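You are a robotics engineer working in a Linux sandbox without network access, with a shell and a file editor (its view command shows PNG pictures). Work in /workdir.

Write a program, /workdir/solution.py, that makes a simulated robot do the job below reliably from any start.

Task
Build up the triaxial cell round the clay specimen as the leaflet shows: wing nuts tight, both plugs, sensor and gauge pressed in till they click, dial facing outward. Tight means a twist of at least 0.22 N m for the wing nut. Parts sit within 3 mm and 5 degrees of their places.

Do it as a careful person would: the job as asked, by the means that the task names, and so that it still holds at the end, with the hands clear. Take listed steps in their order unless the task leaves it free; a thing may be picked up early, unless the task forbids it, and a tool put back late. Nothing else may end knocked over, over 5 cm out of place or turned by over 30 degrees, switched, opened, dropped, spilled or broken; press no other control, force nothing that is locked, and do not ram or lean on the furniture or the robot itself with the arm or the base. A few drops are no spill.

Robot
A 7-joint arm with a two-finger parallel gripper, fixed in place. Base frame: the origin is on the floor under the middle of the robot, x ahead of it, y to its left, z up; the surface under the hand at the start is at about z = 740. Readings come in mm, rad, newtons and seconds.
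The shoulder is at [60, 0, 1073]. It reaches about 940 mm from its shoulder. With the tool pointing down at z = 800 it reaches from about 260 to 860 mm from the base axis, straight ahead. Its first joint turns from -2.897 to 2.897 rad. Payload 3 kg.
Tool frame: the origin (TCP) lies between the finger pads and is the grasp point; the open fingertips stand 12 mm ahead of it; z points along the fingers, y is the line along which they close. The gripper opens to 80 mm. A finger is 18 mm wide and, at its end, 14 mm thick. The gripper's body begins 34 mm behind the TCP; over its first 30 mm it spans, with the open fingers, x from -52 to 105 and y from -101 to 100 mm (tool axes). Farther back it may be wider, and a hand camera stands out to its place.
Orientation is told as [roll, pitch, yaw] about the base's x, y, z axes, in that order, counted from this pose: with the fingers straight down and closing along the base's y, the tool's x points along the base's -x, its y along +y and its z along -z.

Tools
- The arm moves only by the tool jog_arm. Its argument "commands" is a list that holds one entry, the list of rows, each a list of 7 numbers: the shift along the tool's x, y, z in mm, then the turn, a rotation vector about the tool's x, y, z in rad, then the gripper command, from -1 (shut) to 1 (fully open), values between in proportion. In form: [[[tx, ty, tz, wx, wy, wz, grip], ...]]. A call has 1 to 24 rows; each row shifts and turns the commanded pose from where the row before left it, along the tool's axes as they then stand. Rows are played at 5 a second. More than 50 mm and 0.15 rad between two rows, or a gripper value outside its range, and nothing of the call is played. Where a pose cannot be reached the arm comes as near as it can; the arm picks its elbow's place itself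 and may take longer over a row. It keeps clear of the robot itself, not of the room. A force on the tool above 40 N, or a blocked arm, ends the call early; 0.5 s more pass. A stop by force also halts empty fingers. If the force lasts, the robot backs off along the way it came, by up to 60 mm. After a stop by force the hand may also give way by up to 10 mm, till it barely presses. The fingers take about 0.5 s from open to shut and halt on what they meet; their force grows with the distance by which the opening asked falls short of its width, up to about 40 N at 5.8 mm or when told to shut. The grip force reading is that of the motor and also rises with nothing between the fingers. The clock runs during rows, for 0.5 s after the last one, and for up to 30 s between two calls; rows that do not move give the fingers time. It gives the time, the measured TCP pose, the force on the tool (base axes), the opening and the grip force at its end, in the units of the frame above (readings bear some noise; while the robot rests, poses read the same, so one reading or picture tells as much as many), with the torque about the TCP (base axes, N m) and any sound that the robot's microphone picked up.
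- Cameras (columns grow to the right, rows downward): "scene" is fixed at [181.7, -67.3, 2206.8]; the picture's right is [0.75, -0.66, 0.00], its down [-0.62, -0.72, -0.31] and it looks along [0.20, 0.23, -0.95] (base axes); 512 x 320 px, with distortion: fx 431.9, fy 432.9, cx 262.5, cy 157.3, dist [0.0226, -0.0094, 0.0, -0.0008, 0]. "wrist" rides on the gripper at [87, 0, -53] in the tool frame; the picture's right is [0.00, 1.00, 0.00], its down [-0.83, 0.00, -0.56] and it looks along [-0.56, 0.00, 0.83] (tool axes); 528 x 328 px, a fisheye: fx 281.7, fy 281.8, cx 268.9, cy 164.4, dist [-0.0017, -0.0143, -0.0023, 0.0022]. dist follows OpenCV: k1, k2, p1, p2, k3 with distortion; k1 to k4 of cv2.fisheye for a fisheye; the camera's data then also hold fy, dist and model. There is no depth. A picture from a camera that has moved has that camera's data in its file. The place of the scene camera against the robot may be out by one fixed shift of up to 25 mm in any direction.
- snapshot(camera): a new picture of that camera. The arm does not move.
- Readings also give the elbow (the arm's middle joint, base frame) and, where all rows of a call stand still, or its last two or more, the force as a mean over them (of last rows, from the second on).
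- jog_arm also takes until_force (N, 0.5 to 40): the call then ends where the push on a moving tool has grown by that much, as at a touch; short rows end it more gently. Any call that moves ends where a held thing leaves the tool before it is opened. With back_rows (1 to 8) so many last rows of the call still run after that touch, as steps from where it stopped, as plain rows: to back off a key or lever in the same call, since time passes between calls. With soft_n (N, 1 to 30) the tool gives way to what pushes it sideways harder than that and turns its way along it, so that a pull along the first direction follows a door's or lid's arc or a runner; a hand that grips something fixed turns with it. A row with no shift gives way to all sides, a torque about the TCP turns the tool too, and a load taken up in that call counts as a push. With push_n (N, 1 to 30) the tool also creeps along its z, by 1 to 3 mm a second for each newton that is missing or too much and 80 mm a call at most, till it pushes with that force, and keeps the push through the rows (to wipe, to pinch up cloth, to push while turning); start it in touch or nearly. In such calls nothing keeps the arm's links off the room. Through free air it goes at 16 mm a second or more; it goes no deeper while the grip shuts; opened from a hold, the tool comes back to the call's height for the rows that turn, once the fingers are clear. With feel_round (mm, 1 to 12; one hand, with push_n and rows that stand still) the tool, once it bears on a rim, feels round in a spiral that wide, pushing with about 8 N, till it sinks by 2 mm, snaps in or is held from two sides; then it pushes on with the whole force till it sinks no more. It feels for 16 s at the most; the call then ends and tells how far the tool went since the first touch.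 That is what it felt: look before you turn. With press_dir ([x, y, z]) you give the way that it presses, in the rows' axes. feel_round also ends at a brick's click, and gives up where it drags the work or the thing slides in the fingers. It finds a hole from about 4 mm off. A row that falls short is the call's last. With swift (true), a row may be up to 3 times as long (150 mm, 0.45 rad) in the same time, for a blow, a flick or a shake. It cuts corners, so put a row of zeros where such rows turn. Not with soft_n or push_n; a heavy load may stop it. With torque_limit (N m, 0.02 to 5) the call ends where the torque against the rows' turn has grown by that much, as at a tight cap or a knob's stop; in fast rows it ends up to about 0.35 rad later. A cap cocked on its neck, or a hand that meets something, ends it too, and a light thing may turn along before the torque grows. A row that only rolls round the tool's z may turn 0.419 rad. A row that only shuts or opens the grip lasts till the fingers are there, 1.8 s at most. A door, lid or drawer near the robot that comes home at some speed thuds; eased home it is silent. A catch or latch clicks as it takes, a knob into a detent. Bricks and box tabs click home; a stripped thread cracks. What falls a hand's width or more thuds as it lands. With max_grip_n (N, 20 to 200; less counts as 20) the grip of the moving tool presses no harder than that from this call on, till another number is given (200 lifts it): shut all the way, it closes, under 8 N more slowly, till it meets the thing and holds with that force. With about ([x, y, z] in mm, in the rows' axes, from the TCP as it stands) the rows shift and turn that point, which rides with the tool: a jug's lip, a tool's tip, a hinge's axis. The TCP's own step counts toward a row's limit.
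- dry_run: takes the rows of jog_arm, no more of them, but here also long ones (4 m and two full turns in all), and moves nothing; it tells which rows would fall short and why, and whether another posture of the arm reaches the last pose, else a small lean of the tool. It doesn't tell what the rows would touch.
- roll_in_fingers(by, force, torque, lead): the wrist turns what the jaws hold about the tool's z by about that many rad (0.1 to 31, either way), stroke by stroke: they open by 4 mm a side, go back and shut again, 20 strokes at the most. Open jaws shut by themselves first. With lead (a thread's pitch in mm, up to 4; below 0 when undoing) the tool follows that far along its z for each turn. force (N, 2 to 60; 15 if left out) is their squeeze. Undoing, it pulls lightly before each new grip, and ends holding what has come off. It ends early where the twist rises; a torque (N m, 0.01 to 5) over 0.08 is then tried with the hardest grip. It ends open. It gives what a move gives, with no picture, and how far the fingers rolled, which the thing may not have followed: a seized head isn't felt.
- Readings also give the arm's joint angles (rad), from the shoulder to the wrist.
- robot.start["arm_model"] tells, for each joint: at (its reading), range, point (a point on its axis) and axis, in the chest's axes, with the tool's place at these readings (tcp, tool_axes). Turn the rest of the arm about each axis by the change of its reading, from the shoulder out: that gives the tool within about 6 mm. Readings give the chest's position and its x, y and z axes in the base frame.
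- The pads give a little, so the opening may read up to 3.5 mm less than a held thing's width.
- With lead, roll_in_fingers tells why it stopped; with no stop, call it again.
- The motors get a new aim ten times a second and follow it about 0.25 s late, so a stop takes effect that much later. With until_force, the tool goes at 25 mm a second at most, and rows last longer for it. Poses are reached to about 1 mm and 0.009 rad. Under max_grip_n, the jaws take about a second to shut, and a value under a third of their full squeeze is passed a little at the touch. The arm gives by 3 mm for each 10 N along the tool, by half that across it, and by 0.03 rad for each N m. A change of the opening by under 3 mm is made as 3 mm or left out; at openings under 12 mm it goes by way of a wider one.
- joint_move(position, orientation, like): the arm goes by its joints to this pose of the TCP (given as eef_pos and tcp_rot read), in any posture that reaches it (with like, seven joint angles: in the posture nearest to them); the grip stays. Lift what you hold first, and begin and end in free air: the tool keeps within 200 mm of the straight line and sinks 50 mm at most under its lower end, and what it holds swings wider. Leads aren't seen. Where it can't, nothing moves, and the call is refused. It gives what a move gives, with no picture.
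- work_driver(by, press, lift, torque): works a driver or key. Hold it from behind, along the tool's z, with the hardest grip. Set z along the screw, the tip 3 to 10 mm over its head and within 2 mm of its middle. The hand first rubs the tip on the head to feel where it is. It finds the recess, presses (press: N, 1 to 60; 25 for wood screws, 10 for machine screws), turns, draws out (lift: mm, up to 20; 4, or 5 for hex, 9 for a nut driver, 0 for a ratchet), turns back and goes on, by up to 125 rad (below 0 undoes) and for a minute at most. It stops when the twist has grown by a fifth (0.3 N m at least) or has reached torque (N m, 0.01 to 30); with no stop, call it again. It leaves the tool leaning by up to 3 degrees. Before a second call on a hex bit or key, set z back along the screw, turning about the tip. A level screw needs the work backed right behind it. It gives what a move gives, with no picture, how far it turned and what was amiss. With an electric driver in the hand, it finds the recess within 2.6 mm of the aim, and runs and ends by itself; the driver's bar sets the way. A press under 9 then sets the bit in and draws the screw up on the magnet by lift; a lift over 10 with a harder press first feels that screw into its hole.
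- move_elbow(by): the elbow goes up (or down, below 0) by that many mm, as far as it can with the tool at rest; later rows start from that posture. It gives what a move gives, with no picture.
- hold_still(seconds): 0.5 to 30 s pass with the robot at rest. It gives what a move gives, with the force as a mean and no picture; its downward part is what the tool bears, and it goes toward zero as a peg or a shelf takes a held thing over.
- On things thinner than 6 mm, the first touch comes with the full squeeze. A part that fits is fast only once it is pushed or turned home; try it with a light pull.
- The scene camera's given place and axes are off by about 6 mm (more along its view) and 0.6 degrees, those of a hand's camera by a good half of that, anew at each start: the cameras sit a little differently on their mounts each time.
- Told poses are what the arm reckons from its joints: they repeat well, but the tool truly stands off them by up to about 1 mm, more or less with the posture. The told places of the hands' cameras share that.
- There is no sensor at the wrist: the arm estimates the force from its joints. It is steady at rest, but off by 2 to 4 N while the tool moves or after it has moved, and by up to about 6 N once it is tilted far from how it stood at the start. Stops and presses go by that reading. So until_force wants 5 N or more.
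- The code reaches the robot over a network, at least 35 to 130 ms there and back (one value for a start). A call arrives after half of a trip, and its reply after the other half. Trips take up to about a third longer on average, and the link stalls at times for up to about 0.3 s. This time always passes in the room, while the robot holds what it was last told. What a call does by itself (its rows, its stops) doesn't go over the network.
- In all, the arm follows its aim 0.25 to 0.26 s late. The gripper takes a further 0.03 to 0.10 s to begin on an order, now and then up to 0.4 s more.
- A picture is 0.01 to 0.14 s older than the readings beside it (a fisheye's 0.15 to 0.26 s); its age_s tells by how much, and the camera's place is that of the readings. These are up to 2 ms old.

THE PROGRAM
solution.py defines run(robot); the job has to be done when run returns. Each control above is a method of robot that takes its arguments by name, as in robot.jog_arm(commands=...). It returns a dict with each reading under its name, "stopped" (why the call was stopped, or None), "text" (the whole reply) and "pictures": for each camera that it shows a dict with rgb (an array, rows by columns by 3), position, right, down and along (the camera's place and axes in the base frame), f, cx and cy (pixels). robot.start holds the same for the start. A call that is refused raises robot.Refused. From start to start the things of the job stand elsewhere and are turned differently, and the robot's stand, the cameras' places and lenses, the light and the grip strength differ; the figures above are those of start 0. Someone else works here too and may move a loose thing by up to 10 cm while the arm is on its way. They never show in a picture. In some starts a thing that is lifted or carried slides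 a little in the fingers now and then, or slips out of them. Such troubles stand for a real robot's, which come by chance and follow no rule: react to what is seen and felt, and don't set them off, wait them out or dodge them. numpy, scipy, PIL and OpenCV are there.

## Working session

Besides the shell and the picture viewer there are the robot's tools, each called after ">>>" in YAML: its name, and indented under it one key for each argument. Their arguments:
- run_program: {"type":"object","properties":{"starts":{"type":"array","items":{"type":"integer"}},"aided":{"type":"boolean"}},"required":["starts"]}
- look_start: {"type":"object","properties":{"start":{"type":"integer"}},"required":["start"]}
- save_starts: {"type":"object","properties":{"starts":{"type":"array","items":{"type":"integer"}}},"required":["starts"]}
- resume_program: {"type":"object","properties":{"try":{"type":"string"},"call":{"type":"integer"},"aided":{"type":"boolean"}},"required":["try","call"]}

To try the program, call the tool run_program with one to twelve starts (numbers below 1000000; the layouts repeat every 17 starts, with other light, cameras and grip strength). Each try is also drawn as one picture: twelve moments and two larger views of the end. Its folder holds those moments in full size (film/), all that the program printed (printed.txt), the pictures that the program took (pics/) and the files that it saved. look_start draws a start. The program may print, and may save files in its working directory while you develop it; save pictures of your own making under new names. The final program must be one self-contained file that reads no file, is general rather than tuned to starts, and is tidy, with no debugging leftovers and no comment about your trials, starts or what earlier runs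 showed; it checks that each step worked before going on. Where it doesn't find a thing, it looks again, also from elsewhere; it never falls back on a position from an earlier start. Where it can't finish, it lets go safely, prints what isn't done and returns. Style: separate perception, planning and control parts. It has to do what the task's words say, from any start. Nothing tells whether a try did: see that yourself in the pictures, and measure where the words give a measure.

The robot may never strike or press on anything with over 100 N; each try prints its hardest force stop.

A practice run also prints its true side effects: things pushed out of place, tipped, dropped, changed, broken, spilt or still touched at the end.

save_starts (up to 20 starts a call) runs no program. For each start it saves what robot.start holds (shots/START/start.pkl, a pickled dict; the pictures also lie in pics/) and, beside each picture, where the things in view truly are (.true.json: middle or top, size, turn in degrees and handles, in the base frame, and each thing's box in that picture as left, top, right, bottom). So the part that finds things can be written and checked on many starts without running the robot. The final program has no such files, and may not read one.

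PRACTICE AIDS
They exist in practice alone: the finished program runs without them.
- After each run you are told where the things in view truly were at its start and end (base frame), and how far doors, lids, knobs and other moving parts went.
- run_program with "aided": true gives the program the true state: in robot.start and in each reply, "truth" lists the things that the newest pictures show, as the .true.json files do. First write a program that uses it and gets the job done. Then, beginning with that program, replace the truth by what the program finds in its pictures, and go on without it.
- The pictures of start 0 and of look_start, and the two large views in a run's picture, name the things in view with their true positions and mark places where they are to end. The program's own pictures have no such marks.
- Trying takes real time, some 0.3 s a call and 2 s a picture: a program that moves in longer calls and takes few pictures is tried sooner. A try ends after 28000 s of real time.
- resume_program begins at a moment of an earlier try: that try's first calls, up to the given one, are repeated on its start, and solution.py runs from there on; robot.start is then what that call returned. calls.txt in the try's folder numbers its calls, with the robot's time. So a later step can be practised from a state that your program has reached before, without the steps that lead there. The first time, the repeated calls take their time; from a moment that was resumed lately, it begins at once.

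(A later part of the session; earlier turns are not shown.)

>>> run_program:
  starts: [51]

```text
start 51: the program crashed; ended at 139 s after 121 calls; force stops 0; side effects: none; picture: runs/023_start51/film.png
truly, at the start (base frame, mm): cell base middle [525.0, 409.0, 837.0], turned -48.0 degrees; red sealing ring middle [258.0, 420.0, 759.0], turned -30.0 degrees; porous disc middle [128.0, 454.0, 760.0], turned -30.0 degrees; clay specimen middle [702.0, 251.0, 778.0], turned 102.0 degrees; porous disc middle [163.0, 516.0, 760.0], turned -30.0 degrees; brass loading cap middle [358.0, 318.0, 750.0], turned -173.0 degrees; steel ball middle [513.0, 168.0, 747.0], turned -83.0 degrees; clear cell wall middle [420.0, 577.0, 812.0], turned -26.0 degrees; blue cell head middle [232.0, 705.0, 763.0], turned -21.0 degrees; loading ram middle [298.0, 259.0, 778.0], turned 156.0 degrees; wing nut middle [481.0, 99.0, 749.0], turned 35.0 degrees; wing nut middle [878.0, 74.0, 749.0], turned -13.0 degrees; wing nut middle [758.0, -42.0, 749.0], turned 4.0 degrees; wing nut middle [801.0, 122.0, 749.0], turned -176.0 degrees; yellow vent plug middle [362.0, 158.0, 748.0], turned -82.0 degrees; blue pressure sensor middle [579.0, 265.0, 751.0], turned -142.0 degrees
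truly, at the end (base frame, mm): cell base middle [525.0, 409.0, 837.0], turned -48.0 degrees; red sealing ring middle [258.0, 420.0, 759.0], turned -30.0 degrees; porous disc middle [128.0, 454.0, 760.0], turned -30.0 degrees; clay specimen middle [702.0, 251.0, 778.0], turned 102.0 degrees; porous disc middle [163.0, 516.0, 760.0], turned -30.0 degrees; brass loading cap middle [358.0, 318.0, 750.0], turned -173.0 degrees; clear cell wall middle [420.0, 577.0, 812.0], turned -26.0 degrees; blue cell head middle [232.0, 705.0, 763.0], turned -21.0 degrees; loading ram middle [298.0, 259.0, 778.0], turned 156.0 degrees; wing nut middle [481.0, 99.0, 749.0], turned 35.0 degrees; wing nut middle [878.0, 74.0, 749.0], turned -13.0 degrees; wing nut middle [758.0, -42.0, 749.0], turned 4.0 degrees; wing nut middle [801.0, 122.0, 749.0], turned -176.0 degrees; yellow vent plug middle [362.0, 158.0, 748.0], turned -82.0 degrees; blue pressure sensor middle [579.0, 265.0, 751.0], turned -142.0 degrees; pressure gauge middle [453.0, 249.0, 751.0], turned 98.0 degrees
would fall short: row 2, 3 (row 2: the arm is stretched; short by 406.0 mm and 0.0 rad; no clear posture reaches the last pose from here)
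False
{'stopped': None, 'text': 'would fall short: row 1 (row 1: the arm is stretched; short by 406.0 mm and 0.0 rad; no clear posture reaches the last pose from here)', 'would fall short': 'row 1 (row 1: the arm is stretched; short by 406.0 mm and 0.0 rad; no clear posture reaches the last pose from here)', 'pictures': {}}
every row is in reach
every row is in reach
every row is in reach
every row is in reach
every row is in reach
every row is in reach
every row is in reach
every row is in reach
every row is in reach
every row is in reach
every row is in reach
every row is in reach
every row is in reach
every row is in reach
every row is in reach
every row is in reach
every row is in reach
every row is in reach
every row is in reach
every row is in reach
every row is in reach
every row is in reach
every row is in reach
every row is in reach
every row is in reach
every row is in reach
every row is in reach
every row is in reach
Traceback (most recent call last):
  File "solution.py", line 1522, in run
    F,P=s.survey()
        ~~~~~~~~^^
  File "solution.py", line 1514, in survey
    pictures += self.look_at(spots)
                ~~~~~~~~~~~~^^^^^^^
  File "solution.py", line 1488, in look_at
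    return self.look_from([view for view in views if view is not None])
           ~~~~~~~~~~~~~~^^^^^^^^^^^^^^^^^^^^^^^^^^^^^^^^^^^^^^^^^^^^^^
  File "solution.py", line 1481, in look_from
    self.travel(view)
    ~~~~~~~~~~~^^^^^^
  File "solution.py", line 1454, in travel
    for route in routes(space, self.arm.joints, self.arm.aim, goal, self.carried()):
                 ~~~~~~^^^^^^^^^^^^^^^^^^^^^^^^^^^^^^^^^^^^^^^^^^^^^^^^^^^^^^^^^^^^
  File "solution.py", line 1266, in routes
    ends = [q[0] for q, room in ends[ends[0][1][0] < 0.15 or gap(start, goal)[1] > 0.6:] if room[0] > -0.5]
                                ~~~~^^^^^^^^^^^^^^^^^^^^^^^^^^^^^^^^^^^^^^^^^^^^^^^^^^^^
TypeError: slice indices must be integers or None or have an __index__ method
```

>>> run_program:
  starts: [51,59]

```text
start 51: the program ran to its end; ended at 152 s after 131 calls; force stops 0; side effects: none; picture: runs/024_start51/film.png
truly, at the start (base frame, mm): cell base middle [525.0, 409.0, 837.0], turned -48.0 degrees; red sealing ring middle [258.0, 420.0, 759.0], turned -30.0 degrees; porous disc middle [128.0, 454.0, 760.0], turned -30.0 degrees; clay specimen middle [702.0, 251.0, 778.0], turned 102.0 degrees; porous disc middle [163.0, 516.0, 760.0], turned -30.0 degrees; brass loading cap middle [358.0, 318.0, 750.0], turned -173.0 degrees; steel ball middle [513.0, 168.0, 747.0], turned -83.0 degrees; clear cell wall middle [420.0, 577.0, 812.0], turned -26.0 degrees; blue cell head middle [232.0, 705.0, 763.0], turned -21.0 degrees; loading ram middle [298.0, 259.0, 778.0], turned 156.0 degrees; wing nut middle [481.0, 99.0, 749.0], turned 35.0 degrees; wing nut middle [878.0, 74.0, 749.0], turned -13.0 degrees; wing nut middle [758.0, -42.0, 749.0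], turned 4.0 degrees; wing nut middle [801.0, 122.0, 749.0], turned -176.0 degrees; yellow vent plug middle [362.0, 158.0, 748.0], turned -82.0 degrees; blue pressure sensor middle [579.0, 265.0, 751.0], turned -142.0 degrees
truly, at the end (base frame, mm): cell base middle [525.0, 409.0, 837.0], turned -48.0 degrees; red sealing ring middle [258.0, 420.0, 759.0], turned -30.0 degrees; porous disc middle [128.0, 454.0, 760.0], turned -30.0 degrees; clay specimen middle [702.0, 251.0, 778.0], turned 102.0 degrees; porous disc middle [163.0, 516.0, 760.0], turned -30.0 degrees; brass loading cap middle [358.0, 318.0, 750.0], turned -173.0 degrees; clear cell wall middle [420.0, 577.0, 812.0], turned -26.0 degrees; blue cell head middle [232.0, 705.0, 763.0], turned -21.0 degrees; loading ram middle [298.0, 259.0, 778.0], turned 156.0 degrees; wing nut middle [481.0, 99.0, 749.0], turned 35.0 degrees; wing nut middle [758.0, -42.0, 749.0], turned 4.0 degrees; yellow vent plug middle [362.0, 158.0, 748.0], turned -82.0 degrees; blue pressure sensor middle [579.0, 265.0, 751.0], turned -142.0 degrees; pressure gauge middle [453.0, 249.0, 751.0], turned 98.0 degrees; red blanking plug middle [637.0, 314.0, 750.0], turned -58.0 degrees; ribbed parts board middle [210.0, 447.0, 748.0], turned -30.0 degrees
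cpu 35.948482891 31 [] [ 1.058  0.846  0.356  1.426 -0.332  0.932  0.176]

start 59: the program ran to its end; ended at 147 s after 123 calls; force stops 0; side effects: none; picture: runs/024_start59/film.png
truly, at the start (base frame, mm): cell base middle [533.0, 392.0, 837.0], turned -45.0 degrees; red sealing ring middle [268.0, 430.0, 759.0], turned -53.0 degrees; porous disc middle [161.0, 513.0, 760.0], turned -53.0 degrees; clay specimen middle [785.0, -43.0, 778.0], turned -47.0 degrees; porous disc middle [219.0, 556.0, 760.0], turned -53.0 degrees; brass loading cap middle [542.0, 217.0, 750.0], turned -9.0 degrees; steel ball middle [755.0, -3.0, 747.0], turned -15.0 degrees; clear cell wall middle [609.0, 601.0, 812.0], turned 102.0 degrees; blue cell head middle [279.0, 732.0, 763.0], turned 57.0 degrees; loading ram middle [698.0, 65.0, 778.0], turned -149.0 degrees; wing nut middle [443.0, 247.0, 749.0], turned 64.0 degrees; wing nut middle [720.0, 324.0, 749.0], turned -86.0 degrees; wing nut middle [738.0, 42.0, 749.0], turned 36.0 degrees; wing nut middle [558.0, 98.0, 749.0], turned -27.0 degrees; yellow vent plug middle [659.0, 8.0, 748.0], turned -52.0 degrees; blue pressure sensor middle [622.0, -20.0, 751.0], turned -79.0 degrees
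truly, at the end (base frame, mm): cell base middle [533.0, 392.0, 837.0], turned -45.0 degrees; red sealing ring middle [268.0, 430.0, 759.0], turned -53.0 degrees; porous disc middle [161.0, 513.0, 760.0], turned -53.0 degrees; clay specimen middle [785.0, -43.0, 778.0], turned -47.0 degrees; porous disc middle [219.0, 556.0, 760.0], turned -53.0 degrees; brass loading cap middle [542.0, 217.0, 750.0], turned -9.0 degrees; steel ball middle [755.0, -3.0, 747.0], turned -15.0 degrees; clear cell wall middle [609.0, 601.0, 812.0], turned 102.0 degrees; blue cell head middle [279.0, 732.0, 763.0], turned 57.0 degrees; loading ram middle [698.0, 65.0, 778.0], turned -149.0 degrees; wing nut middle [443.0, 247.0, 749.0], turned 64.0 degrees; wing nut middle [720.0, 324.0, 749.0], turned -86.0 degrees; wing nut middle [738.0, 42.0, 749.0], turned 36.0 degrees; wing nut middle [558.0, 98.0, 749.0], turned -27.0 degrees; yellow vent plug middle [659.0, 8.0, 748.0], turned -52.0 degrees; blue pressure sensor middle [622.0, -20.0, 751.0], turned -79.0 degrees
cpu 36.708286561 29 [] [ 1.014  0.916  0.365  1.33  -0.377  0.864  0.19 ]
```

>>> run_program:
  starts: [52,53,54,55,56,57,58,60]

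```text
start 52: the program ran to its end; ended at 144 s after 115 calls; force stops 0; side effects: none; picture: runs/025_start52/film.png
truly, at the start (base frame, mm): cell base middle [585.0, 388.0, 837.0], turned -46.0 degrees; red sealing ring middle [256.0, 430.0, 759.0], turned -46.0 degrees; porous disc middle [141.0, 500.0, 760.0], turned -46.0 degrees; clay specimen middle [799.0, 8.0, 778.0], turned 127.0 degrees; porous disc middle [193.0, 549.0, 760.0], turned -46.0 degrees; brass loading cap middle [599.0, 140.0, 750.0], turned -41.0 degrees; clear cell wall middle [415.0, 505.0, 812.0], turned -53.0 degrees; blue cell head middle [446.0, 680.0, 763.0], turned -140.0 degrees; loading ram middle [834.0, -61.0, 778.0], turned -92.0 degrees; wing nut middle [554.0, 88.0, 749.0], turned 138.0 degrees; wing nut middle [899.0, -44.0, 749.0], turned 83.0 degrees; wing nut middle [703.0, -10.0, 749.0], turned -159.0 degrees; wing nut middle [521.0, 222.0, 749.0], turned -115.0 degrees; yellow vent plug middle [734.0, -57.0, 748.0], turned 26.0 degrees; blue pressure sensor middle [699.0, 291.0, 751.0], turned 81.0 degrees; pressure gauge middle [462.0, 234.0, 751.0], turned -177.0 degrees
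truly, at the end (base frame, mm): cell base middle [585.0, 388.0, 837.0], turned -46.0 degrees; clay specimen middle [799.0, 8.0, 778.0], turned 127.0 degrees; brass loading cap middle [599.0, 140.0, 750.0], turned -41.0 degrees; steel ball middle [805.0, 178.0, 747.0], turned 151.0 degrees; clear cell wall middle [415.0, 505.0, 812.0], turned -53.0 degrees; blue cell head middle [446.0, 680.0, 763.0], turned -140.0 degrees; loading ram middle [834.0, -61.0, 778.0], turned -92.0 degrees; wing nut middle [554.0, 88.0, 749.0], turned 138.0 degrees; wing nut middle [899.0, -44.0, 749.0], turned 83.0 degrees; wing nut middle [703.0, -10.0, 749.0], turned -159.0 degrees; wing nut middle [521.0, 222.0, 749.0], turned -115.0 degrees; yellow vent plug middle [734.0, -57.0, 748.0], turned 26.0 degrees; blue pressure sensor middle [699.0, 291.0, 751.0], turned 81.0 degrees; pressure gauge middle [462.0, 234.0, 751.0], turned -177.0 degrees; red blanking plug middle [645.0, 71.0, 750.0], turned -75.0 degrees; drilled parts block middle [753.0, 152.0, 752.0], turned -45.0 degrees
cpu 38.172384101 27 [] [ 0.763  0.684 -0.417  1.55   0.316  0.972 -0.176]

start 53: the program ran to its end; ended at 155 s after 127 calls; force stops 0; side effects: none; picture: runs/025_start53/film.png
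truly, at the start (base frame, mm): cell base middle [491.0, 288.0, 837.0], turned -41.0 degrees; red sealing ring middle [260.0, 319.0, 759.0], turned -36.0 degrees; porous disc middle [134.0, 367.0, 760.0], turned -36.0 degrees; clay specimen middle [585.0, -114.0, 778.0], turned 13.0 degrees; porous disc middle [177.0, 425.0, 760.0], turned -36.0 degrees; brass loading cap middle [807.0, -45.0, 750.0], turned 11.0 degrees; steel ball middle [700.0, -21.0, 747.0], turned -8.0 degrees; clear cell wall middle [374.0, 498.0, 812.0], turned -92.0 degrees; blue cell head middle [202.0, 621.0, 763.0], turned 30.0 degrees; loading ram middle [661.0, 217.0, 778.0], turned -136.0 degrees; wing nut middle [483.0, 2.0, 749.0], turned 24.0 degrees; wing nut middle [426.0, 81.0, 749.0], turned -113.0 degrees; wing nut middle [745.0, -179.0, 749.0], turned -140.0 degrees; wing nut middle [682.0, -78.0, 749.0], turned -73.0 degrees; yellow vent plug middle [583.0, -19.0, 748.0], turned -12.0 degrees; blue pressure sensor middle [596.0, 112.0, 751.0], turned 119.0 degrees
truly, at the end (base frame, mm): cell base middle [491.0, 288.0, 837.0], turned -41.0 degrees; red sealing ring middle [260.0, 319.0, 759.0], turned -36.0 degrees; porous disc middle [134.0, 367.0, 760.0], turned -36.0 degrees; clay specimen middle [585.0, -114.0, 778.0], turned 13.0 degrees; porous disc middle [177.0, 425.0, 760.0], turned -36.0 degrees; brass loading cap middle [807.0, -45.0, 750.0], turned 11.0 degrees; steel ball middle [700.0, -21.0, 747.0], turned -8.0 degrees; clear cell wall middle [374.0, 498.0, 812.0], turned -92.0 degrees; blue cell head middle [202.0, 621.0, 763.0], turned 30.0 degrees; loading ram middle [661.0, 217.0, 778.0], turned -136.0 degrees; wing nut middle [483.0, 2.0, 749.0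], turned 24.0 degrees; wing nut middle [426.0, 81.0, 749.0], turned -113.0 degrees; wing nut middle [745.0, -179.0, 749.0], turned -140.0 degrees; wing nut middle [682.0, -78.0, 749.0], turned -73.0 degrees; yellow vent plug middle [583.0, -19.0, 748.0], turned -12.0 degrees; blue pressure sensor middle [596.0, 112.0, 751.0], turned 119.0 degrees
cpu 38.101374101 30 [] [ 0.335  0.332 -0.243  2.288  0.155  0.534 -0.11 ]

start 54: the program ran to its end; ended at 150 s after 127 calls; force stops 0; side effects: none; picture: runs/025_start54/film.png
truly, at the start (base frame, mm): cell base middle [524.0, 482.0, 837.0], turned -44.0 degrees; red sealing ring middle [300.0, 516.0, 759.0], turned -32.0 degrees; porous disc middle [171.0, 555.0, 760.0], turned -32.0 degrees; clay specimen middle [862.0, 226.0, 778.0], turned -120.0 degrees; porous disc middle [210.0, 616.0, 760.0], turned -32.0 degrees; brass loading cap middle [804.0, 275.0, 750.0], turned -85.0 degrees; steel ball middle [569.0, 82.0, 747.0], turned -145.0 degrees; clear cell wall middle [425.0, 668.0, 812.0], turned 14.0 degrees; blue cell head middle [246.0, 832.0, 763.0], turned -106.0 degrees; loading ram middle [391.0, 388.0, 778.0], turned -5.0 degrees; wing nut middle [426.0, 332.0, 749.0], turned -93.0 degrees; wing nut middle [524.0, 183.0, 749.0], turned 29.0 degrees; wing nut middle [742.0, 72.0, 749.0], turned -49.0 degrees; wing nut middle [513.0, 271.0, 749.0], turned -130.0 degrees; yellow vent plug middle [695.0, 19.0, 748.0], turned 137.0 degrees; blue pressure sensor middle [619.0, 117.0, 751.0], turned -132.0 degrees
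truly, at the end (base frame, mm): cell base middle [524.0, 482.0, 837.0], turned -44.0 degrees; red sealing ring middle [300.0, 516.0, 759.0], turned -32.0 degrees; clay specimen middle [862.0, 226.0, 778.0], turned -120.0 degrees; porous disc middle [210.0, 616.0, 760.0], turned -32.0 degrees; brass loading cap middle [804.0, 275.0, 750.0], turned -85.0 degrees; clear cell wall middle [425.0, 668.0, 812.0], turned 14.0 degrees; blue cell head middle [246.0, 832.0, 763.0], turned -106.0 degrees; loading ram middle [391.0, 388.0, 778.0], turned -5.0 degrees; wing nut middle [426.0, 332.0, 749.0], turned -93.0 degrees; wing nut middle [524.0, 183.0, 749.0], turned 29.0 degrees; wing nut middle [742.0, 72.0, 749.0], turned -49.0 degrees; wing nut middle [513.0, 271.0, 749.0], turned -130.0 degrees; yellow vent plug middle [695.0, 19.0, 748.0], turned 137.0 degrees; blue pressure sensor middle [619.0, 117.0, 751.0], turned -132.0 degrees; pressure gauge middle [672.0, 401.0, 751.0], turned -157.0 degrees; red blanking plug middle [844.0, 154.0, 750.0], turned 165.0 degrees
cpu 38.47896459299999 30 ['specimen'] [ 1.269  0.798  0.093  1.585 -0.134  0.421  0.086]

start 55: the program ran to its end; ended at 151 s after 131 calls; force stops 0; side effects: none; picture: runs/025_start55/film.png
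truly, at the start (base frame, mm): cell base middle [474.0, 356.0, 837.0], turned 104.0 degrees; red sealing ring middle [218.0, 411.0, 759.0], turned -46.0 degrees; porous disc middle [102.0, 479.0, 760.0], turned -46.0 degrees; clay specimen middle [704.0, 282.0, 778.0], turned -156.0 degrees; porous disc middle [153.0, 529.0, 760.0], turned -46.0 degrees; brass loading cap middle [360.0, 199.0, 750.0], turned 19.0 degrees; clear cell wall middle [331.0, 518.0, 812.0], turned -52.0 degrees; blue cell head middle [363.0, 715.0, 763.0], turned 23.0 degrees; loading ram middle [909.0, 44.0, 778.0], turned 177.0 degrees; wing nut middle [550.0, 79.0, 749.0], turned 105.0 degrees; wing nut middle [538.0, 182.0, 749.0], turned -141.0 degrees; wing nut middle [815.0, -67.0, 749.0], turned -1.0 degrees; wing nut middle [855.0, 76.0, 749.0], turned 121.0 degrees; yellow vent plug middle [453.0, 53.0, 748.0], turned -174.0 degrees; blue pressure sensor middle [745.0, 153.0, 751.0], turned 125.0 degrees; pressure gauge middle [632.0, 44.0, 751.0], turned 104.0 degrees
truly, at the end (base frame, mm): cell base middle [474.0, 356.0, 837.0], turned 104.0 degrees; red sealing ring middle [218.0, 411.0, 759.0], turned -46.0 degrees; porous disc middle [102.0, 479.0, 760.0], turned -46.0 degrees; clay specimen middle [704.0, 282.0, 778.0], turned -156.0 degrees; porous disc middle [153.0, 529.0, 760.0], turned -46.0 degrees; steel ball middle [713.0, -88.0, 747.0], turned 140.0 degrees; clear cell wall middle [331.0, 518.0, 812.0], turned -52.0 degrees; blue cell head middle [363.0, 715.0, 763.0], turned 23.0 degrees; loading ram middle [909.0, 44.0, 778.0], turned 177.0 degrees; wing nut middle [538.0, 182.0, 749.0], turned -141.0 degrees; wing nut middle [815.0, -67.0, 749.0],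 turned -1.0 degrees; wing nut middle [855.0, 76.0, 749.0], turned 121.0 degrees; blue pressure sensor middle [745.0, 153.0, 751.0], turned 125.0 degrees; red blanking plug middle [741.0, 21.0, 750.0], turned 81.0 degrees; drilled parts block middle [682.0, 152.0, 752.0], turned -45.0 degrees; leaflet middle [921.0, 323.0, 873.0], turned -34.0 degrees
cpu 38.255783661 31 [] [ 0.044  0.808  0.035  1.525 -0.054  0.539  0.035]

start 56: the program ran to its end; ended at 142 s after 123 calls; force stops 0; side effects: none; picture: runs/025_start56/film.png
truly, at the start (base frame, mm): cell base middle [564.0, 379.0, 837.0], turned -47.0 degrees; red sealing ring middle [294.0, 409.0, 759.0], turned -41.0 degrees; porous disc middle [173.0, 468.0, 760.0], turned -41.0 degrees; clay specimen middle [718.0, -42.0, 778.0], turned 5.0 degrees; porous disc middle [220.0, 522.0, 760.0], turned -41.0 degrees; brass loading cap middle [897.0, 126.0, 750.0], turned -97.0 degrees; steel ball middle [459.0, 166.0, 747.0], turned 160.0 degrees; clear cell wall middle [469.0, 611.0, 812.0], turned -132.0 degrees; blue cell head middle [250.0, 699.0, 763.0], turned 162.0 degrees; loading ram middle [731.0, 316.0, 778.0], turned -88.0 degrees; wing nut middle [797.0, -78.0, 749.0], turned -64.0 degrees; wing nut middle [389.0, 276.0, 749.0], turned 43.0 degrees; wing nut middle [442.0, 244.0, 749.0], turned 4.0 degrees; wing nut middle [896.0, -26.0, 749.0], turned -100.0 degrees; yellow vent plug middle [658.0, 164.0, 748.0], turned 22.0 degrees; blue pressure sensor middle [673.0, -88.0, 751.0], turned -149.0 degrees
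truly, at the end (base frame, mm): cell base middle [564.0, 379.0, 837.0], turned -47.0 degrees; red sealing ring middle [294.0, 409.0, 759.0], turned -41.0 degrees; clay specimen middle [718.0, -42.0, 778.0], turned 5.0 degrees; porous disc middle [220.0, 522.0, 760.0], turned -41.0 degrees; brass loading cap middle [897.0, 126.0, 750.0], turned -97.0 degrees; clear cell wall middle [469.0, 611.0, 812.0], turned -132.0 degrees; blue cell head middle [250.0, 699.0, 763.0], turned 162.0 degrees; loading ram middle [731.0, 316.0, 778.0], turned -88.0 degrees; wing nut middle [797.0, -78.0, 749.0], turned -64.0 degrees; wing nut middle [389.0, 276.0, 749.0], turned 43.0 degrees; wing nut middle [442.0, 244.0, 749.0], turned 4.0 degrees; wing nut middle [896.0, -26.0, 749.0], turned -100.0 degrees; yellow vent plug middle [658.0, 164.0, 748.0], turned 22.0 degrees; blue pressure sensor middle [673.0, -88.0, 751.0], turned -149.0 degrees; pressure gauge middle [603.0, 184.0, 751.0], turned -72.0 degrees; red blanking plug middle [813.0, 227.0, 750.0], turned 118.0 degrees
cpu 38.581377259 29 [] [ 1.021  0.846  0.37   1.431 -0.346  0.934  0.182]

start 57: the program ran to its end; ended at 147 s after 123 calls; force stops 0; side effects: none; picture: runs/025_start57/film.png
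truly, at the start (base frame, mm): cell base middle [476.0, 348.0, 837.0], turned -36.0 degrees; red sealing ring middle [275.0, 462.0, 759.0], turned -46.0 degrees; porous disc middle [158.0, 530.0, 760.0], turned -46.0 degrees; clay specimen middle [655.0, -35.0, 778.0], turned 66.0 degrees; porous disc middle [209.0, 580.0, 760.0], turned -46.0 degrees; brass loading cap middle [493.0, 113.0, 750.0], turned 43.0 degrees; steel ball middle [596.0, 97.0, 747.0], turned -91.0 degrees; clear cell wall middle [446.0, 595.0, 812.0], turned 98.0 degrees; blue cell head middle [301.0, 705.0, 763.0], turned -65.0 degrees; loading ram middle [608.0, 23.0, 778.0], turned 94.0 degrees; wing nut middle [726.0, -104.0, 749.0], turned -117.0 degrees; wing nut middle [839.0, -34.0, 749.0], turned 116.0 degrees; wing nut middle [788.0, -170.0, 749.0], turned -91.0 degrees; wing nut middle [669.0, 255.0, 749.0], turned -69.0 degrees; yellow vent plug middle [678.0, 66.0, 748.0], turned 105.0 degrees; blue pressure sensor middle [791.0, -116.0, 751.0], turned -130.0 degrees
truly, at the end (base frame, mm): cell base middle [476.0, 348.0, 837.0], turned -36.0 degrees; red sealing ring middle [275.0, 462.0, 759.0], turned -46.0 degrees; porous disc middle [158.0, 530.0, 760.0], turned -46.0 degrees; clay specimen middle [655.0, -35.0, 778.0], turned 66.0 degrees; porous disc middle [209.0, 580.0, 760.0], turned -46.0 degrees; brass loading cap middle [493.0, 113.0, 750.0], turned 43.0 degrees; clear cell wall middle [446.0, 595.0, 812.0], turned 98.0 degrees; blue cell head middle [301.0, 705.0, 763.0], turned -65.0 degrees; loading ram middle [608.0, 23.0, 778.0], turned 94.0 degrees; wing nut middle [726.0, -104.0, 749.0], turned -117.0 degrees; wing nut middle [839.0, -34.0, 749.0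], turned 116.0 degrees; wing nut middle [788.0, -170.0, 749.0], turned -91.0 degrees; wing nut middle [669.0, 255.0, 749.0], turned -69.0 degrees; yellow vent plug middle [678.0, 66.0, 748.0], turned 105.0 degrees; blue pressure sensor middle [791.0, -116.0, 751.0], turned -130.0 degrees; pressure gauge middle [583.0, -66.0, 751.0], turned -94.0 degrees
cpu 38.626856317 29 [] [-0.503 -0.147 -0.698  2.937 -0.29   0.33   0.195]

start 58: the program ran to its end; ended at 145 s after 123 calls; force stops 0; side effects: none; picture: runs/025_start58/film.png
truly, at the start (base frame, mm): cell base middle [404.0, 307.0, 837.0], turned 149.0 degrees; red sealing ring middle [184.0, 473.0, 759.0], turned -44.0 degrees; porous disc middle [66.0, 538.0, 760.0], turned -44.0 degrees; clay specimen middle [696.0, -93.0, 778.0], turned 138.0 degrees; porous disc middle [116.0, 590.0, 760.0], turned -44.0 degrees; brass loading cap middle [573.0, 383.0, 750.0], turned 159.0 degrees; clear cell wall middle [347.0, 559.0, 812.0], turned -70.0 degrees; blue cell head middle [403.0, 738.0, 763.0], turned 125.0 degrees; loading ram middle [644.0, 459.0, 778.0], turned -43.0 degrees; wing nut middle [695.0, 311.0, 749.0], turned -136.0 degrees; wing nut middle [516.0, 75.0, 749.0], turned 42.0 degrees; wing nut middle [634.0, 68.0, 749.0], turned 45.0 degrees; wing nut middle [587.0, 32.0, 749.0], turned 120.0 degrees; yellow vent plug middle [860.0, 42.0, 748.0], turned -131.0 degrees; blue pressure sensor middle [838.0, 89.0, 751.0], turned -139.0 degrees; pressure gauge middle [723.0, 16.0, 751.0], turned -90.0 degrees
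truly, at the end (base frame, mm): cell base middle [404.0, 307.0, 837.0], turned 149.0 degrees; red sealing ring middle [184.0, 473.0, 759.0], turned -44.0 degrees; porous disc middle [66.0, 538.0, 760.0], turned -44.0 degrees; clay specimen middle [696.0, -93.0, 778.0], turned 138.0 degrees; porous disc middle [116.0, 590.0, 760.0], turned -44.0 degrees; brass loading cap middle [573.0, 383.0, 750.0], turned 159.0 degrees; steel ball middle [794.0, 134.0, 747.0], turned -25.0 degrees; clear cell wall middle [347.0, 559.0, 812.0], turned -70.0 degrees; blue cell head middle [403.0, 738.0, 763.0], turned 125.0 degrees; loading ram middle [644.0, 459.0, 778.0], turned -43.0 degrees; wing nut middle [695.0, 311.0, 749.0], turned -136.0 degrees; wing nut middle [634.0, 68.0, 749.0], turned 45.0 degrees; yellow vent plug middle [860.0, 42.0, 748.0], turned -131.0 degrees; blue pressure sensor middle [838.0, 89.0, 751.0], turned -139.0 degrees; pressure gauge middle [723.0, 16.0, 751.0], turned -90.0 degrees; drilled parts block middle [673.0, 159.0, 752.0], turned -52.0 degrees
cpu 39.276199432 29 [] [ 0.335  0.887 -0.298  1.372  0.318  0.798 -0.161]

start 60: the program ran to its end; ended at 153 s after 127 calls; force stops 0; side effects: none; picture: runs/025_start60/film.png
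truly, at the start (base frame, mm): cell base middle [493.0, 437.0, 837.0], turned 124.0 degrees; red sealing ring middle [184.0, 507.0, 759.0], turned -42.0 degrees; porous disc middle [63.0, 566.0, 760.0], turned -42.0 degrees; clay specimen middle [735.0, -15.0, 778.0], turned 147.0 degrees; porous disc middle [111.0, 620.0, 760.0], turned -42.0 degrees; brass loading cap middle [549.0, 260.0, 750.0], turned 29.0 degrees; clear cell wall middle [476.0, 672.0, 812.0], turned 136.0 degrees; blue cell head middle [270.0, 768.0, 763.0], turned 61.0 degrees; loading ram middle [685.0, 403.0, 778.0], turned -7.0 degrees; wing nut middle [461.0, 206.0, 749.0], turned 61.0 degrees; wing nut middle [695.0, 115.0, 749.0], turned -29.0 degrees; wing nut middle [627.0, -2.0, 749.0], turned 54.0 degrees; wing nut middle [905.0, 121.0, 749.0], turned -166.0 degrees; yellow vent plug middle [559.0, 191.0, 748.0], turned 171.0 degrees; blue pressure sensor middle [737.0, 273.0, 751.0], turned -111.0 degrees; pressure gauge middle [603.0, 83.0, 751.0], turned -4.0 degrees
truly, at the end (base frame, mm): cell base middle [493.0, 437.0, 837.0], turned 124.0 degrees; red sealing ring middle [184.0, 507.0, 759.0], turned -42.0 degrees; clay specimen middle [735.0, -15.0, 778.0], turned 147.0 degrees; porous disc middle [111.0, 620.0, 760.0], turned -42.0 degrees; brass loading cap middle [549.0, 260.0, 750.0], turned 29.0 degrees; clear cell wall middle [476.0, 672.0, 812.0], turned 136.0 degrees; blue cell head middle [270.0, 768.0, 763.0], turned 61.0 degrees; loading ram middle [685.0, 403.0, 778.0], turned -7.0 degrees; wing nut middle [461.0, 206.0, 749.0], turned 61.0 degrees; wing nut middle [695.0, 115.0, 749.0], turned -29.0 degrees; wing nut middle [627.0, -2.0, 749.0], turned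 54.0 degrees; wing nut middle [905.0, 121.0, 749.0], turned -166.0 degrees; blue pressure sensor middle [737.0, 273.0, 751.0], turned -111.0 degrees; pressure gauge middle [603.0, 83.0, 751.0], turned -4.0 degrees; red blanking plug middle [709.0, 343.0, 750.0], turned -137.0 degrees; ribbed parts board middle [143.0, 543.0, 748.0], turned -42.0 degrees
cpu 37.814539739000004 30 [] [ 1.148  0.845  0.194  1.442 -0.218  0.684  0.115]
```

>>> run_program:
  starts: [61,62,63,64,65,66,67]

```text
start 61: the program ran to its end; ended at 148 s after 127 calls; force stops 0; side effects: none; picture: runs/026_start61/film.png
truly, at the start (base frame, mm): cell base middle [605.0, -55.0, 837.0], turned -96.0 degrees; red sealing ring middle [482.0, 247.0, 759.0], turned -88.0 degrees; porous disc middle [442.0, 376.0, 760.0], turned -88.0 degrees; clay specimen middle [620.0, -541.0, 778.0], turned 5.0 degrees; porous disc middle [514.0, 378.0, 760.0], turned -88.0 degrees; brass loading cap middle [479.0, 106.0, 750.0], turned -71.0 degrees; steel ball middle [488.0, -456.0, 747.0], turned 175.0 degrees; clear cell wall middle [637.0, 173.0, 812.0], turned 3.0 degrees; blue cell head middle [674.0, 365.0, 763.0], turned -52.0 degrees; loading ram middle [715.0, -487.0, 778.0], turned 8.0 degrees; wing nut middle [412.0, 18.0, 749.0], turned -44.0 degrees; wing nut middle [446.0, -528.0, 749.0], turned 103.0 degrees; wing nut middle [424.0, -72.0, 749.0], turned -17.0 degrees; wing nut middle [409.0, -441.0, 749.0], turned 10.0 degrees; yellow vent plug middle [571.0, -493.0, 748.0], turned -24.0 degrees; blue pressure sensor middle [360.0, -297.0, 751.0], turned 115.0 degrees
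truly, at the end (base frame, mm): cell base middle [605.0, -55.0, 837.0], turned -96.0 degrees; red sealing ring middle [482.0, 247.0, 759.0], turned -88.0 degrees; porous disc middle [442.0, 376.0, 760.0], turned -88.0 degrees; clay specimen middle [620.0, -541.0, 778.0], turned 5.0 degrees; porous disc middle [514.0, 378.0, 760.0], turned -88.0 degrees; brass loading cap middle [479.0, 106.0, 750.0], turned -71.0 degrees; clear cell wall middle [637.0, 173.0, 812.0], turned 3.0 degrees; blue cell head middle [674.0, 365.0, 763.0], turned -52.0 degrees; loading ram middle [715.0, -487.0, 778.0], turned 8.0 degrees; wing nut middle [412.0, 18.0, 749.0], turned -44.0 degrees; wing nut middle [446.0, -528.0, 749.0], turned 103.0 degrees; wing nut middle [424.0, -72.0, 749.0], turned -17.0 degrees; wing nut middle [409.0, -441.0, 749.0], turned 10.0 degrees; yellow vent plug middle [571.0, -493.0, 748.0], turned -24.0 degrees; blue pressure sensor middle [360.0, -297.0, 751.0], turned 115.0 degrees; pressure gauge middle [693.0, -287.0, 751.0], turned 162.0 degrees
cpu 39.924079258999996 30 [] [ 0.38   0.778  0.194  1.506 -0.18   0.878  0.103]

start 62: the program ran to its end; ended at 137 s after 119 calls; force stops 0; side effects: none; picture: runs/026_start62/film.png
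truly, at the start (base frame, mm): cell base middle [490.0, -96.0, 837.0], turned -105.0 degrees; red sealing ring middle [406.0, 135.0, 759.0], turned -79.0 degrees; porous disc middle [345.0, 255.0, 760.0], turned -79.0 degrees; clay specimen middle [315.0, -108.0, 778.0], turned 101.0 degrees; porous disc middle [416.0, 269.0, 760.0], turned -79.0 degrees; brass loading cap middle [343.0, -351.0, 750.0], turned -69.0 degrees; steel ball middle [599.0, -435.0, 747.0], turned 69.0 degrees; clear cell wall middle [571.0, 111.0, 812.0], turned -36.0 degrees; blue cell head middle [639.0, 313.0, 763.0], turned -7.0 degrees; loading ram middle [418.0, -288.0, 778.0], turned -5.0 degrees; wing nut middle [550.0, -374.0, 749.0], turned -122.0 degrees; wing nut middle [605.0, -321.0, 749.0], turned -94.0 degrees; wing nut middle [340.0, -428.0, 749.0], turned 80.0 degrees; wing nut middle [594.0, -568.0, 749.0], turned -154.0 degrees; yellow vent plug middle [445.0, -478.0, 748.0], turned 81.0 degrees; blue pressure sensor middle [401.0, -568.0, 751.0], turned -109.0 degrees
truly, at the end (base frame, mm): cell base middle [490.0, -96.0, 837.0], turned -105.0 degrees; clay specimen middle [315.0, -108.0, 778.0], turned 101.0 degrees; porous disc middle [416.0, 269.0, 760.0], turned -79.0 degrees; brass loading cap middle [343.0, -351.0, 750.0], turned -69.0 degrees; steel ball middle [599.0, -435.0, 747.0], turned 69.0 degrees; clear cell wall middle [571.0, 111.0, 812.0], turned -36.0 degrees; blue cell head middle [639.0, 313.0, 763.0], turned -7.0 degrees; loading ram middle [418.0, -288.0, 778.0], turned -5.0 degrees; wing nut middle [550.0, -374.0, 749.0], turned -122.0 degrees; wing nut middle [605.0, -321.0, 749.0], turned -94.0 degrees; wing nut middle [340.0, -428.0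, 749.0], turned 80.0 degrees; wing nut middle [594.0, -568.0, 749.0], turned -154.0 degrees; yellow vent plug middle [445.0, -478.0, 748.0], turned 81.0 degrees; blue pressure sensor middle [401.0, -568.0, 751.0], turned -109.0 degrees; pressure gauge middle [352.0, -386.0, 754.0], turned 65.0 degrees; red blanking plug middle [360.0, -529.0, 750.0], turned -175.0 degrees
cpu 40.075340825999994 28 [] [-0.26   0.627 -0.396  1.829  0.342  0.749 -0.213]

start 63: the program ran to its end; ended at 153 s after 127 calls; force stops 0; side effects: none; picture: runs/026_start63/film.png
truly, at the start (base frame, mm): cell base middle [546.0, -153.0, 837.0], turned 2.0 degrees; red sealing ring middle [348.0, 52.0, 759.0], turned -97.0 degrees; porous disc middle [327.0, 186.0, 760.0], turned -97.0 degrees; clay specimen middle [377.0, -515.0, 778.0], turned 60.0 degrees; porous disc middle [399.0, 177.0, 760.0], turned -97.0 degrees; brass loading cap middle [464.0, -675.0, 750.0], turned 131.0 degrees; steel ball middle [407.0, -676.0, 747.0], turned 98.0 degrees; clear cell wall middle [506.0, 41.0, 812.0], turned -3.0 degrees; blue cell head middle [610.0, 200.0, 763.0], turned -66.0 degrees; loading ram middle [326.0, -650.0, 778.0], turned 50.0 degrees; wing nut middle [315.0, -147.0, 749.0], turned 101.0 degrees; wing nut middle [358.0, -254.0, 749.0], turned 109.0 degrees; wing nut middle [569.0, -374.0, 749.0], turned -87.0 degrees; wing nut middle [319.0, -347.0, 749.0], turned 153.0 degrees; yellow vent plug middle [401.0, -354.0, 748.0], turned -76.0 degrees; blue pressure sensor middle [430.0, -598.0, 751.0], turned -81.0 degrees
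truly, at the end (base frame, mm): cell base middle [546.0, -153.0, 837.0], turned 2.0 degrees; red sealing ring middle [348.0, 52.0, 759.0], turned -97.0 degrees; clay specimen middle [377.0, -515.0, 778.0], turned 60.0 degrees; porous disc middle [399.0, 177.0, 760.0], turned -97.0 degrees; brass loading cap middle [464.0, -675.0, 750.0], turned 131.0 degrees; clear cell wall middle [506.0, 41.0, 812.0], turned -3.0 degrees; blue cell head middle [610.0, 200.0, 763.0], turned -66.0 degrees; loading ram middle [326.0, -650.0, 778.0], turned 50.0 degrees; wing nut middle [315.0, -147.0, 749.0], turned 101.0 degrees; wing nut middle [358.0, -254.0, 749.0], turned 109.0 degrees; wing nut middle [569.0, -374.0, 749.0], turned -87.0 degrees; wing nut middle [319.0, -347.0, 749.0], turned 153.0 degrees; yellow vent plug middle [401.0, -354.0, 748.0], turned -76.0 degrees; blue pressure sensor middle [430.0, -598.0, 751.0], turned -81.0 degrees; pressure gauge middle [286.0, -479.0, 751.0], turned 55.0 degrees; red blanking plug middle [578.0, -568.0, 750.0], turned -76.0 degrees
cpu 38.832454701 30 [] [ 0.244  0.785  0.12   1.691 -0.305  0.175  0.218]

start 64: the program ran to its end; ended at 139 s after 119 calls; force stops 0; side effects: none; picture: runs/026_start64/film.png
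truly, at the start (base frame, mm): cell base middle [397.0, 402.0, 837.0], turned -46.0 degrees; red sealing ring middle [159.0, 434.0, 759.0], turned -36.0 degrees; porous disc middle [33.0, 480.0, 760.0], turned -36.0 degrees; clay specimen middle [645.0, 231.0, 778.0], turned -134.0 degrees; porous disc middle [74.0, 538.0, 760.0], turned -36.0 degrees; brass loading cap middle [215.0, 289.0, 750.0], turned -118.0 degrees; steel ball middle [327.0, 153.0, 747.0], turned 178.0 degrees; clear cell wall middle [272.0, 554.0, 812.0], turned -87.0 degrees; blue cell head middle [175.0, 784.0, 763.0], turned -82.0 degrees; loading ram middle [486.0, 299.0, 778.0], turned -24.0 degrees; wing nut middle [609.0, 279.0, 749.0], turned -92.0 degrees; wing nut middle [453.0, 90.0, 749.0], turned -3.0 degrees; wing nut middle [527.0, 107.0, 749.0], turned -14.0 degrees; wing nut middle [609.0, -49.0, 749.0], turned -88.0 degrees; yellow vent plug middle [361.0, 119.0, 748.0], turned -42.0 degrees; blue pressure sensor middle [563.0, 36.0, 751.0], turned 164.0 degrees
truly, at the end (base frame, mm): cell base middle [397.0, 402.0, 837.0], turned -46.0 degrees; red sealing ring middle [159.0, 434.0, 759.0], turned -36.0 degrees; porous disc middle [33.0, 480.0, 760.0], turned -36.0 degrees; clay specimen middle [645.0, 231.0, 778.0], turned -134.0 degrees; porous disc middle [74.0, 538.0, 760.0], turned -36.0 degrees; brass loading cap middle [215.0, 289.0, 750.0], turned -118.0 degrees; clear cell wall middle [272.0, 554.0, 812.0], turned -87.0 degrees; blue cell head middle [175.0, 784.0, 763.0], turned -82.0 degrees; loading ram middle [486.0, 299.0, 778.0], turned -24.0 degrees; wing nut middle [609.0, 279.0, 749.0], turned -92.0 degrees; wing nut middle [453.0, 90.0, 749.0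], turned -3.0 degrees; wing nut middle [527.0, 107.0, 749.0], turned -14.0 degrees; wing nut middle [609.0, -49.0, 749.0], turned -88.0 degrees; yellow vent plug middle [361.0, 119.0, 748.0], turned -42.0 degrees; blue pressure sensor middle [563.0, 36.0, 751.0], turned 164.0 degrees; pressure gauge middle [725.0, 66.0, 751.0], turned 5.0 degrees
cpu 40.034868089 28 [] [ 1.304  0.846  0.152  1.428 -0.166  0.703  0.087]

start 65: the program ran to its end; ended at 144 s after 123 calls; force stops 0; side effects: none; picture: runs/026_start65/film.png
truly, at the start (base frame, mm): cell base middle [592.0, 213.0, 837.0], turned -37.0 degrees; red sealing ring middle [320.0, 302.0, 759.0], turned -45.0 degrees; porous disc middle [203.0, 368.0, 760.0], turned -45.0 degrees; clay specimen middle [890.0, 173.0, 778.0], turned -136.0 degrees; porous disc middle [254.0, 419.0, 760.0], turned -45.0 degrees; brass loading cap middle [520.0, 49.0, 750.0], turned -96.0 degrees; steel ball middle [556.0, -27.0, 747.0], turned -38.0 degrees; clear cell wall middle [487.0, 400.0, 812.0], turned 73.0 degrees; blue cell head middle [311.0, 584.0, 763.0], turned 93.0 degrees; loading ram middle [770.0, 167.0, 778.0], turned 156.0 degrees; wing nut middle [440.0, 102.0, 749.0], turned -37.0 degrees; wing nut middle [685.0, -84.0, 749.0], turned 130.0 degrees; wing nut middle [847.0, -140.0, 749.0], turned 54.0 degrees; wing nut middle [733.0, -152.0, 749.0], turned 121.0 degrees; yellow vent plug middle [609.0, 33.0, 748.0], turned -137.0 degrees; blue pressure sensor middle [929.0, 4.0, 751.0], turned -30.0 degrees
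truly, at the end (base frame, mm): cell base middle [592.0, 213.0, 837.0], turned -37.0 degrees; red sealing ring middle [320.0, 302.0, 759.0], turned -45.0 degrees; porous disc middle [203.0, 368.0, 760.0], turned -45.0 degrees; clay specimen middle [890.0, 173.0, 778.0], turned -136.0 degrees; porous disc middle [254.0, 419.0, 760.0], turned -45.0 degrees; brass loading cap middle [520.0, 49.0, 750.0], turned -96.0 degrees; clear cell wall middle [487.0, 400.0, 812.0], turned 73.0 degrees; blue cell head middle [311.0, 584.0, 763.0], turned 93.0 degrees; loading ram middle [770.0, 167.0, 778.0], turned 156.0 degrees; wing nut middle [685.0, -84.0, 749.0], turned 130.0 degrees; wing nut middle [847.0, -140.0, 749.0], turned 54.0 degrees; wing nut middle [733.0, -152.0, 749.0], turned 121.0 degrees; yellow vent plug middle [609.0, 33.0, 748.0], turned -137.0 degrees; blue pressure sensor middle [929.0, 4.0, 751.0], turned -30.0 degrees; pressure gauge middle [945.0, -48.0, 751.0], turned -108.0 degrees; red blanking plug middle [791.0, 99.0, 750.0], turned -58.0 degrees
cpu 39.224688202 29 ['specimen', 'ball'] [ 0.168  0.826  0.019  1.407 -0.019  0.894  0.016]

start 66: the program ran to its end; ended at 147 s after 127 calls; force stops 0; side effects: none; picture: runs/026_start66/film.png
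truly, at the start (base frame, mm): cell base middle [520.0, 436.0, 837.0], turned 153.0 degrees; red sealing ring middle [212.0, 493.0, 759.0], turned -51.0 degrees; porous disc middle [102.0, 572.0, 760.0], turned -51.0 degrees; clay specimen middle [766.0, -96.0, 778.0], turned 176.0 degrees; porous disc middle [159.0, 617.0, 760.0], turned -51.0 degrees; brass loading cap middle [297.0, 303.0, 750.0], turned -125.0 degrees; steel ball middle [667.0, -120.0, 747.0], turned -93.0 degrees; clear cell wall middle [365.0, 577.0, 812.0], turned -39.0 degrees; blue cell head middle [234.0, 711.0, 763.0], turned 41.0 degrees; loading ram middle [864.0, 70.0, 778.0], turned 35.0 degrees; wing nut middle [430.0, 257.0, 749.0], turned -25.0 degrees; wing nut middle [695.0, 248.0, 749.0], turned -16.0 degrees; wing nut middle [652.0, -37.0, 749.0], turned -175.0 degrees; wing nut middle [547.0, 64.0, 749.0], turned -57.0 degrees; yellow vent plug middle [689.0, 193.0, 748.0], turned -79.0 degrees; blue pressure sensor middle [757.0, -2.0, 751.0], turned 50.0 degrees
truly, at the end (base frame, mm): cell base middle [520.0, 436.0, 837.0], turned 153.0 degrees; red sealing ring middle [212.0, 493.0, 759.0], turned -51.0 degrees; porous disc middle [102.0, 572.0, 760.0], turned -51.0 degrees; clay specimen middle [766.0, -96.0, 778.0], turned 176.0 degrees; porous disc middle [159.0, 617.0, 760.0], turned -51.0 degrees; brass loading cap middle [297.0, 303.0, 750.0], turned -125.0 degrees; clear cell wall middle [365.0, 577.0, 812.0], turned -39.0 degrees; blue cell head middle [234.0, 711.0, 763.0], turned 41.0 degrees; loading ram middle [864.0, 70.0, 778.0], turned 35.0 degrees; wing nut middle [430.0, 257.0, 749.0], turned -25.0 degrees; wing nut middle [695.0, 248.0, 749.0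], turned -16.0 degrees; wing nut middle [652.0, -37.0, 749.0], turned -175.0 degrees; wing nut middle [547.0, 64.0, 749.0], turned -57.0 degrees; yellow vent plug middle [689.0, 193.0, 748.0], turned -79.0 degrees; blue pressure sensor middle [757.0, -2.0, 751.0], turned 50.0 degrees; pressure gauge middle [817.0, -18.0, 751.0], turned -172.0 degrees
cpu 38.657166186000005 30 [] [ 0.981 -0.141  0.656  2.941  0.264  0.323 -0.178]

start 67: the program ran to its end; ended at 146 s after 131 calls; force stops 0; side effects: none; picture: runs/026_start67/film.png
truly, at the start (base frame, mm): cell base middle [460.0, -106.0, 837.0], turned -90.0 degrees; red sealing ring middle [440.0, 81.0, 759.0], turned -102.0 degrees; porous disc middle [433.0, 216.0, 760.0], turned -102.0 degrees; clay specimen middle [420.0, -421.0, 778.0], turned 178.0 degrees; porous disc middle [503.0, 201.0, 760.0], turned -102.0 degrees; brass loading cap middle [670.0, -312.0, 750.0], turned 134.0 degrees; steel ball middle [614.0, -131.0, 747.0], turned 66.0 degrees; clear cell wall middle [671.0, 19.0, 812.0], turned -78.0 degrees; blue cell head middle [656.0, 381.0, 763.0], turned 154.0 degrees; loading ram middle [362.0, -382.0, 778.0], turned 145.0 degrees; wing nut middle [466.0, -251.0, 749.0], turned -97.0 degrees; wing nut middle [366.0, -503.0, 749.0], turned 165.0 degrees; wing nut middle [434.0, -570.0, 749.0], turned 146.0 degrees; wing nut middle [405.0, -251.0, 749.0], turned -56.0 degrees; yellow vent plug middle [407.0, -329.0, 748.0], turned -166.0 degrees; blue pressure sensor middle [512.0, -485.0, 751.0], turned -111.0 degrees
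truly, at the end (base frame, mm): cell base middle [460.0, -106.0, 837.0], turned -90.0 degrees; red sealing ring middle [440.0, 81.0, 759.0], turned -102.0 degrees; clay specimen middle [420.0, -421.0, 778.0], turned 178.0 degrees; brass loading cap middle [670.0, -312.0, 750.0], turned 134.0 degrees; clear cell wall middle [671.0, 19.0, 812.0], turned -78.0 degrees; blue cell head middle [656.0, 381.0, 763.0], turned 154.0 degrees; loading ram middle [362.0, -382.0, 778.0], turned 145.0 degrees; wing nut middle [466.0, -251.0, 749.0], turned -97.0 degrees; wing nut middle [366.0, -503.0, 749.0], turned 165.0 degrees; wing nut middle [434.0, -570.0, 749.0], turned 146.0 degrees; wing nut middle [405.0, -251.0, 749.0], turned -56.0 degrees; yellow vent plug middle [407.0, -329.0, 748.0], turned -166.0 degrees; blue pressure sensor middle [512.0, -485.0, 751.0], turned -111.0 degrees; pressure gauge middle [705.0, -229.0, 751.0], turned -107.0 degrees; red blanking plug middle [341.0, -268.0, 750.0], turned -10.0 degrees; drilled parts block middle [559.0, -369.0, 752.0], turned -90.0 degrees
cpu 39.64359676 31 [] [-0.648  0.637 -0.19   1.758  0.161  0.761 -0.096]
```

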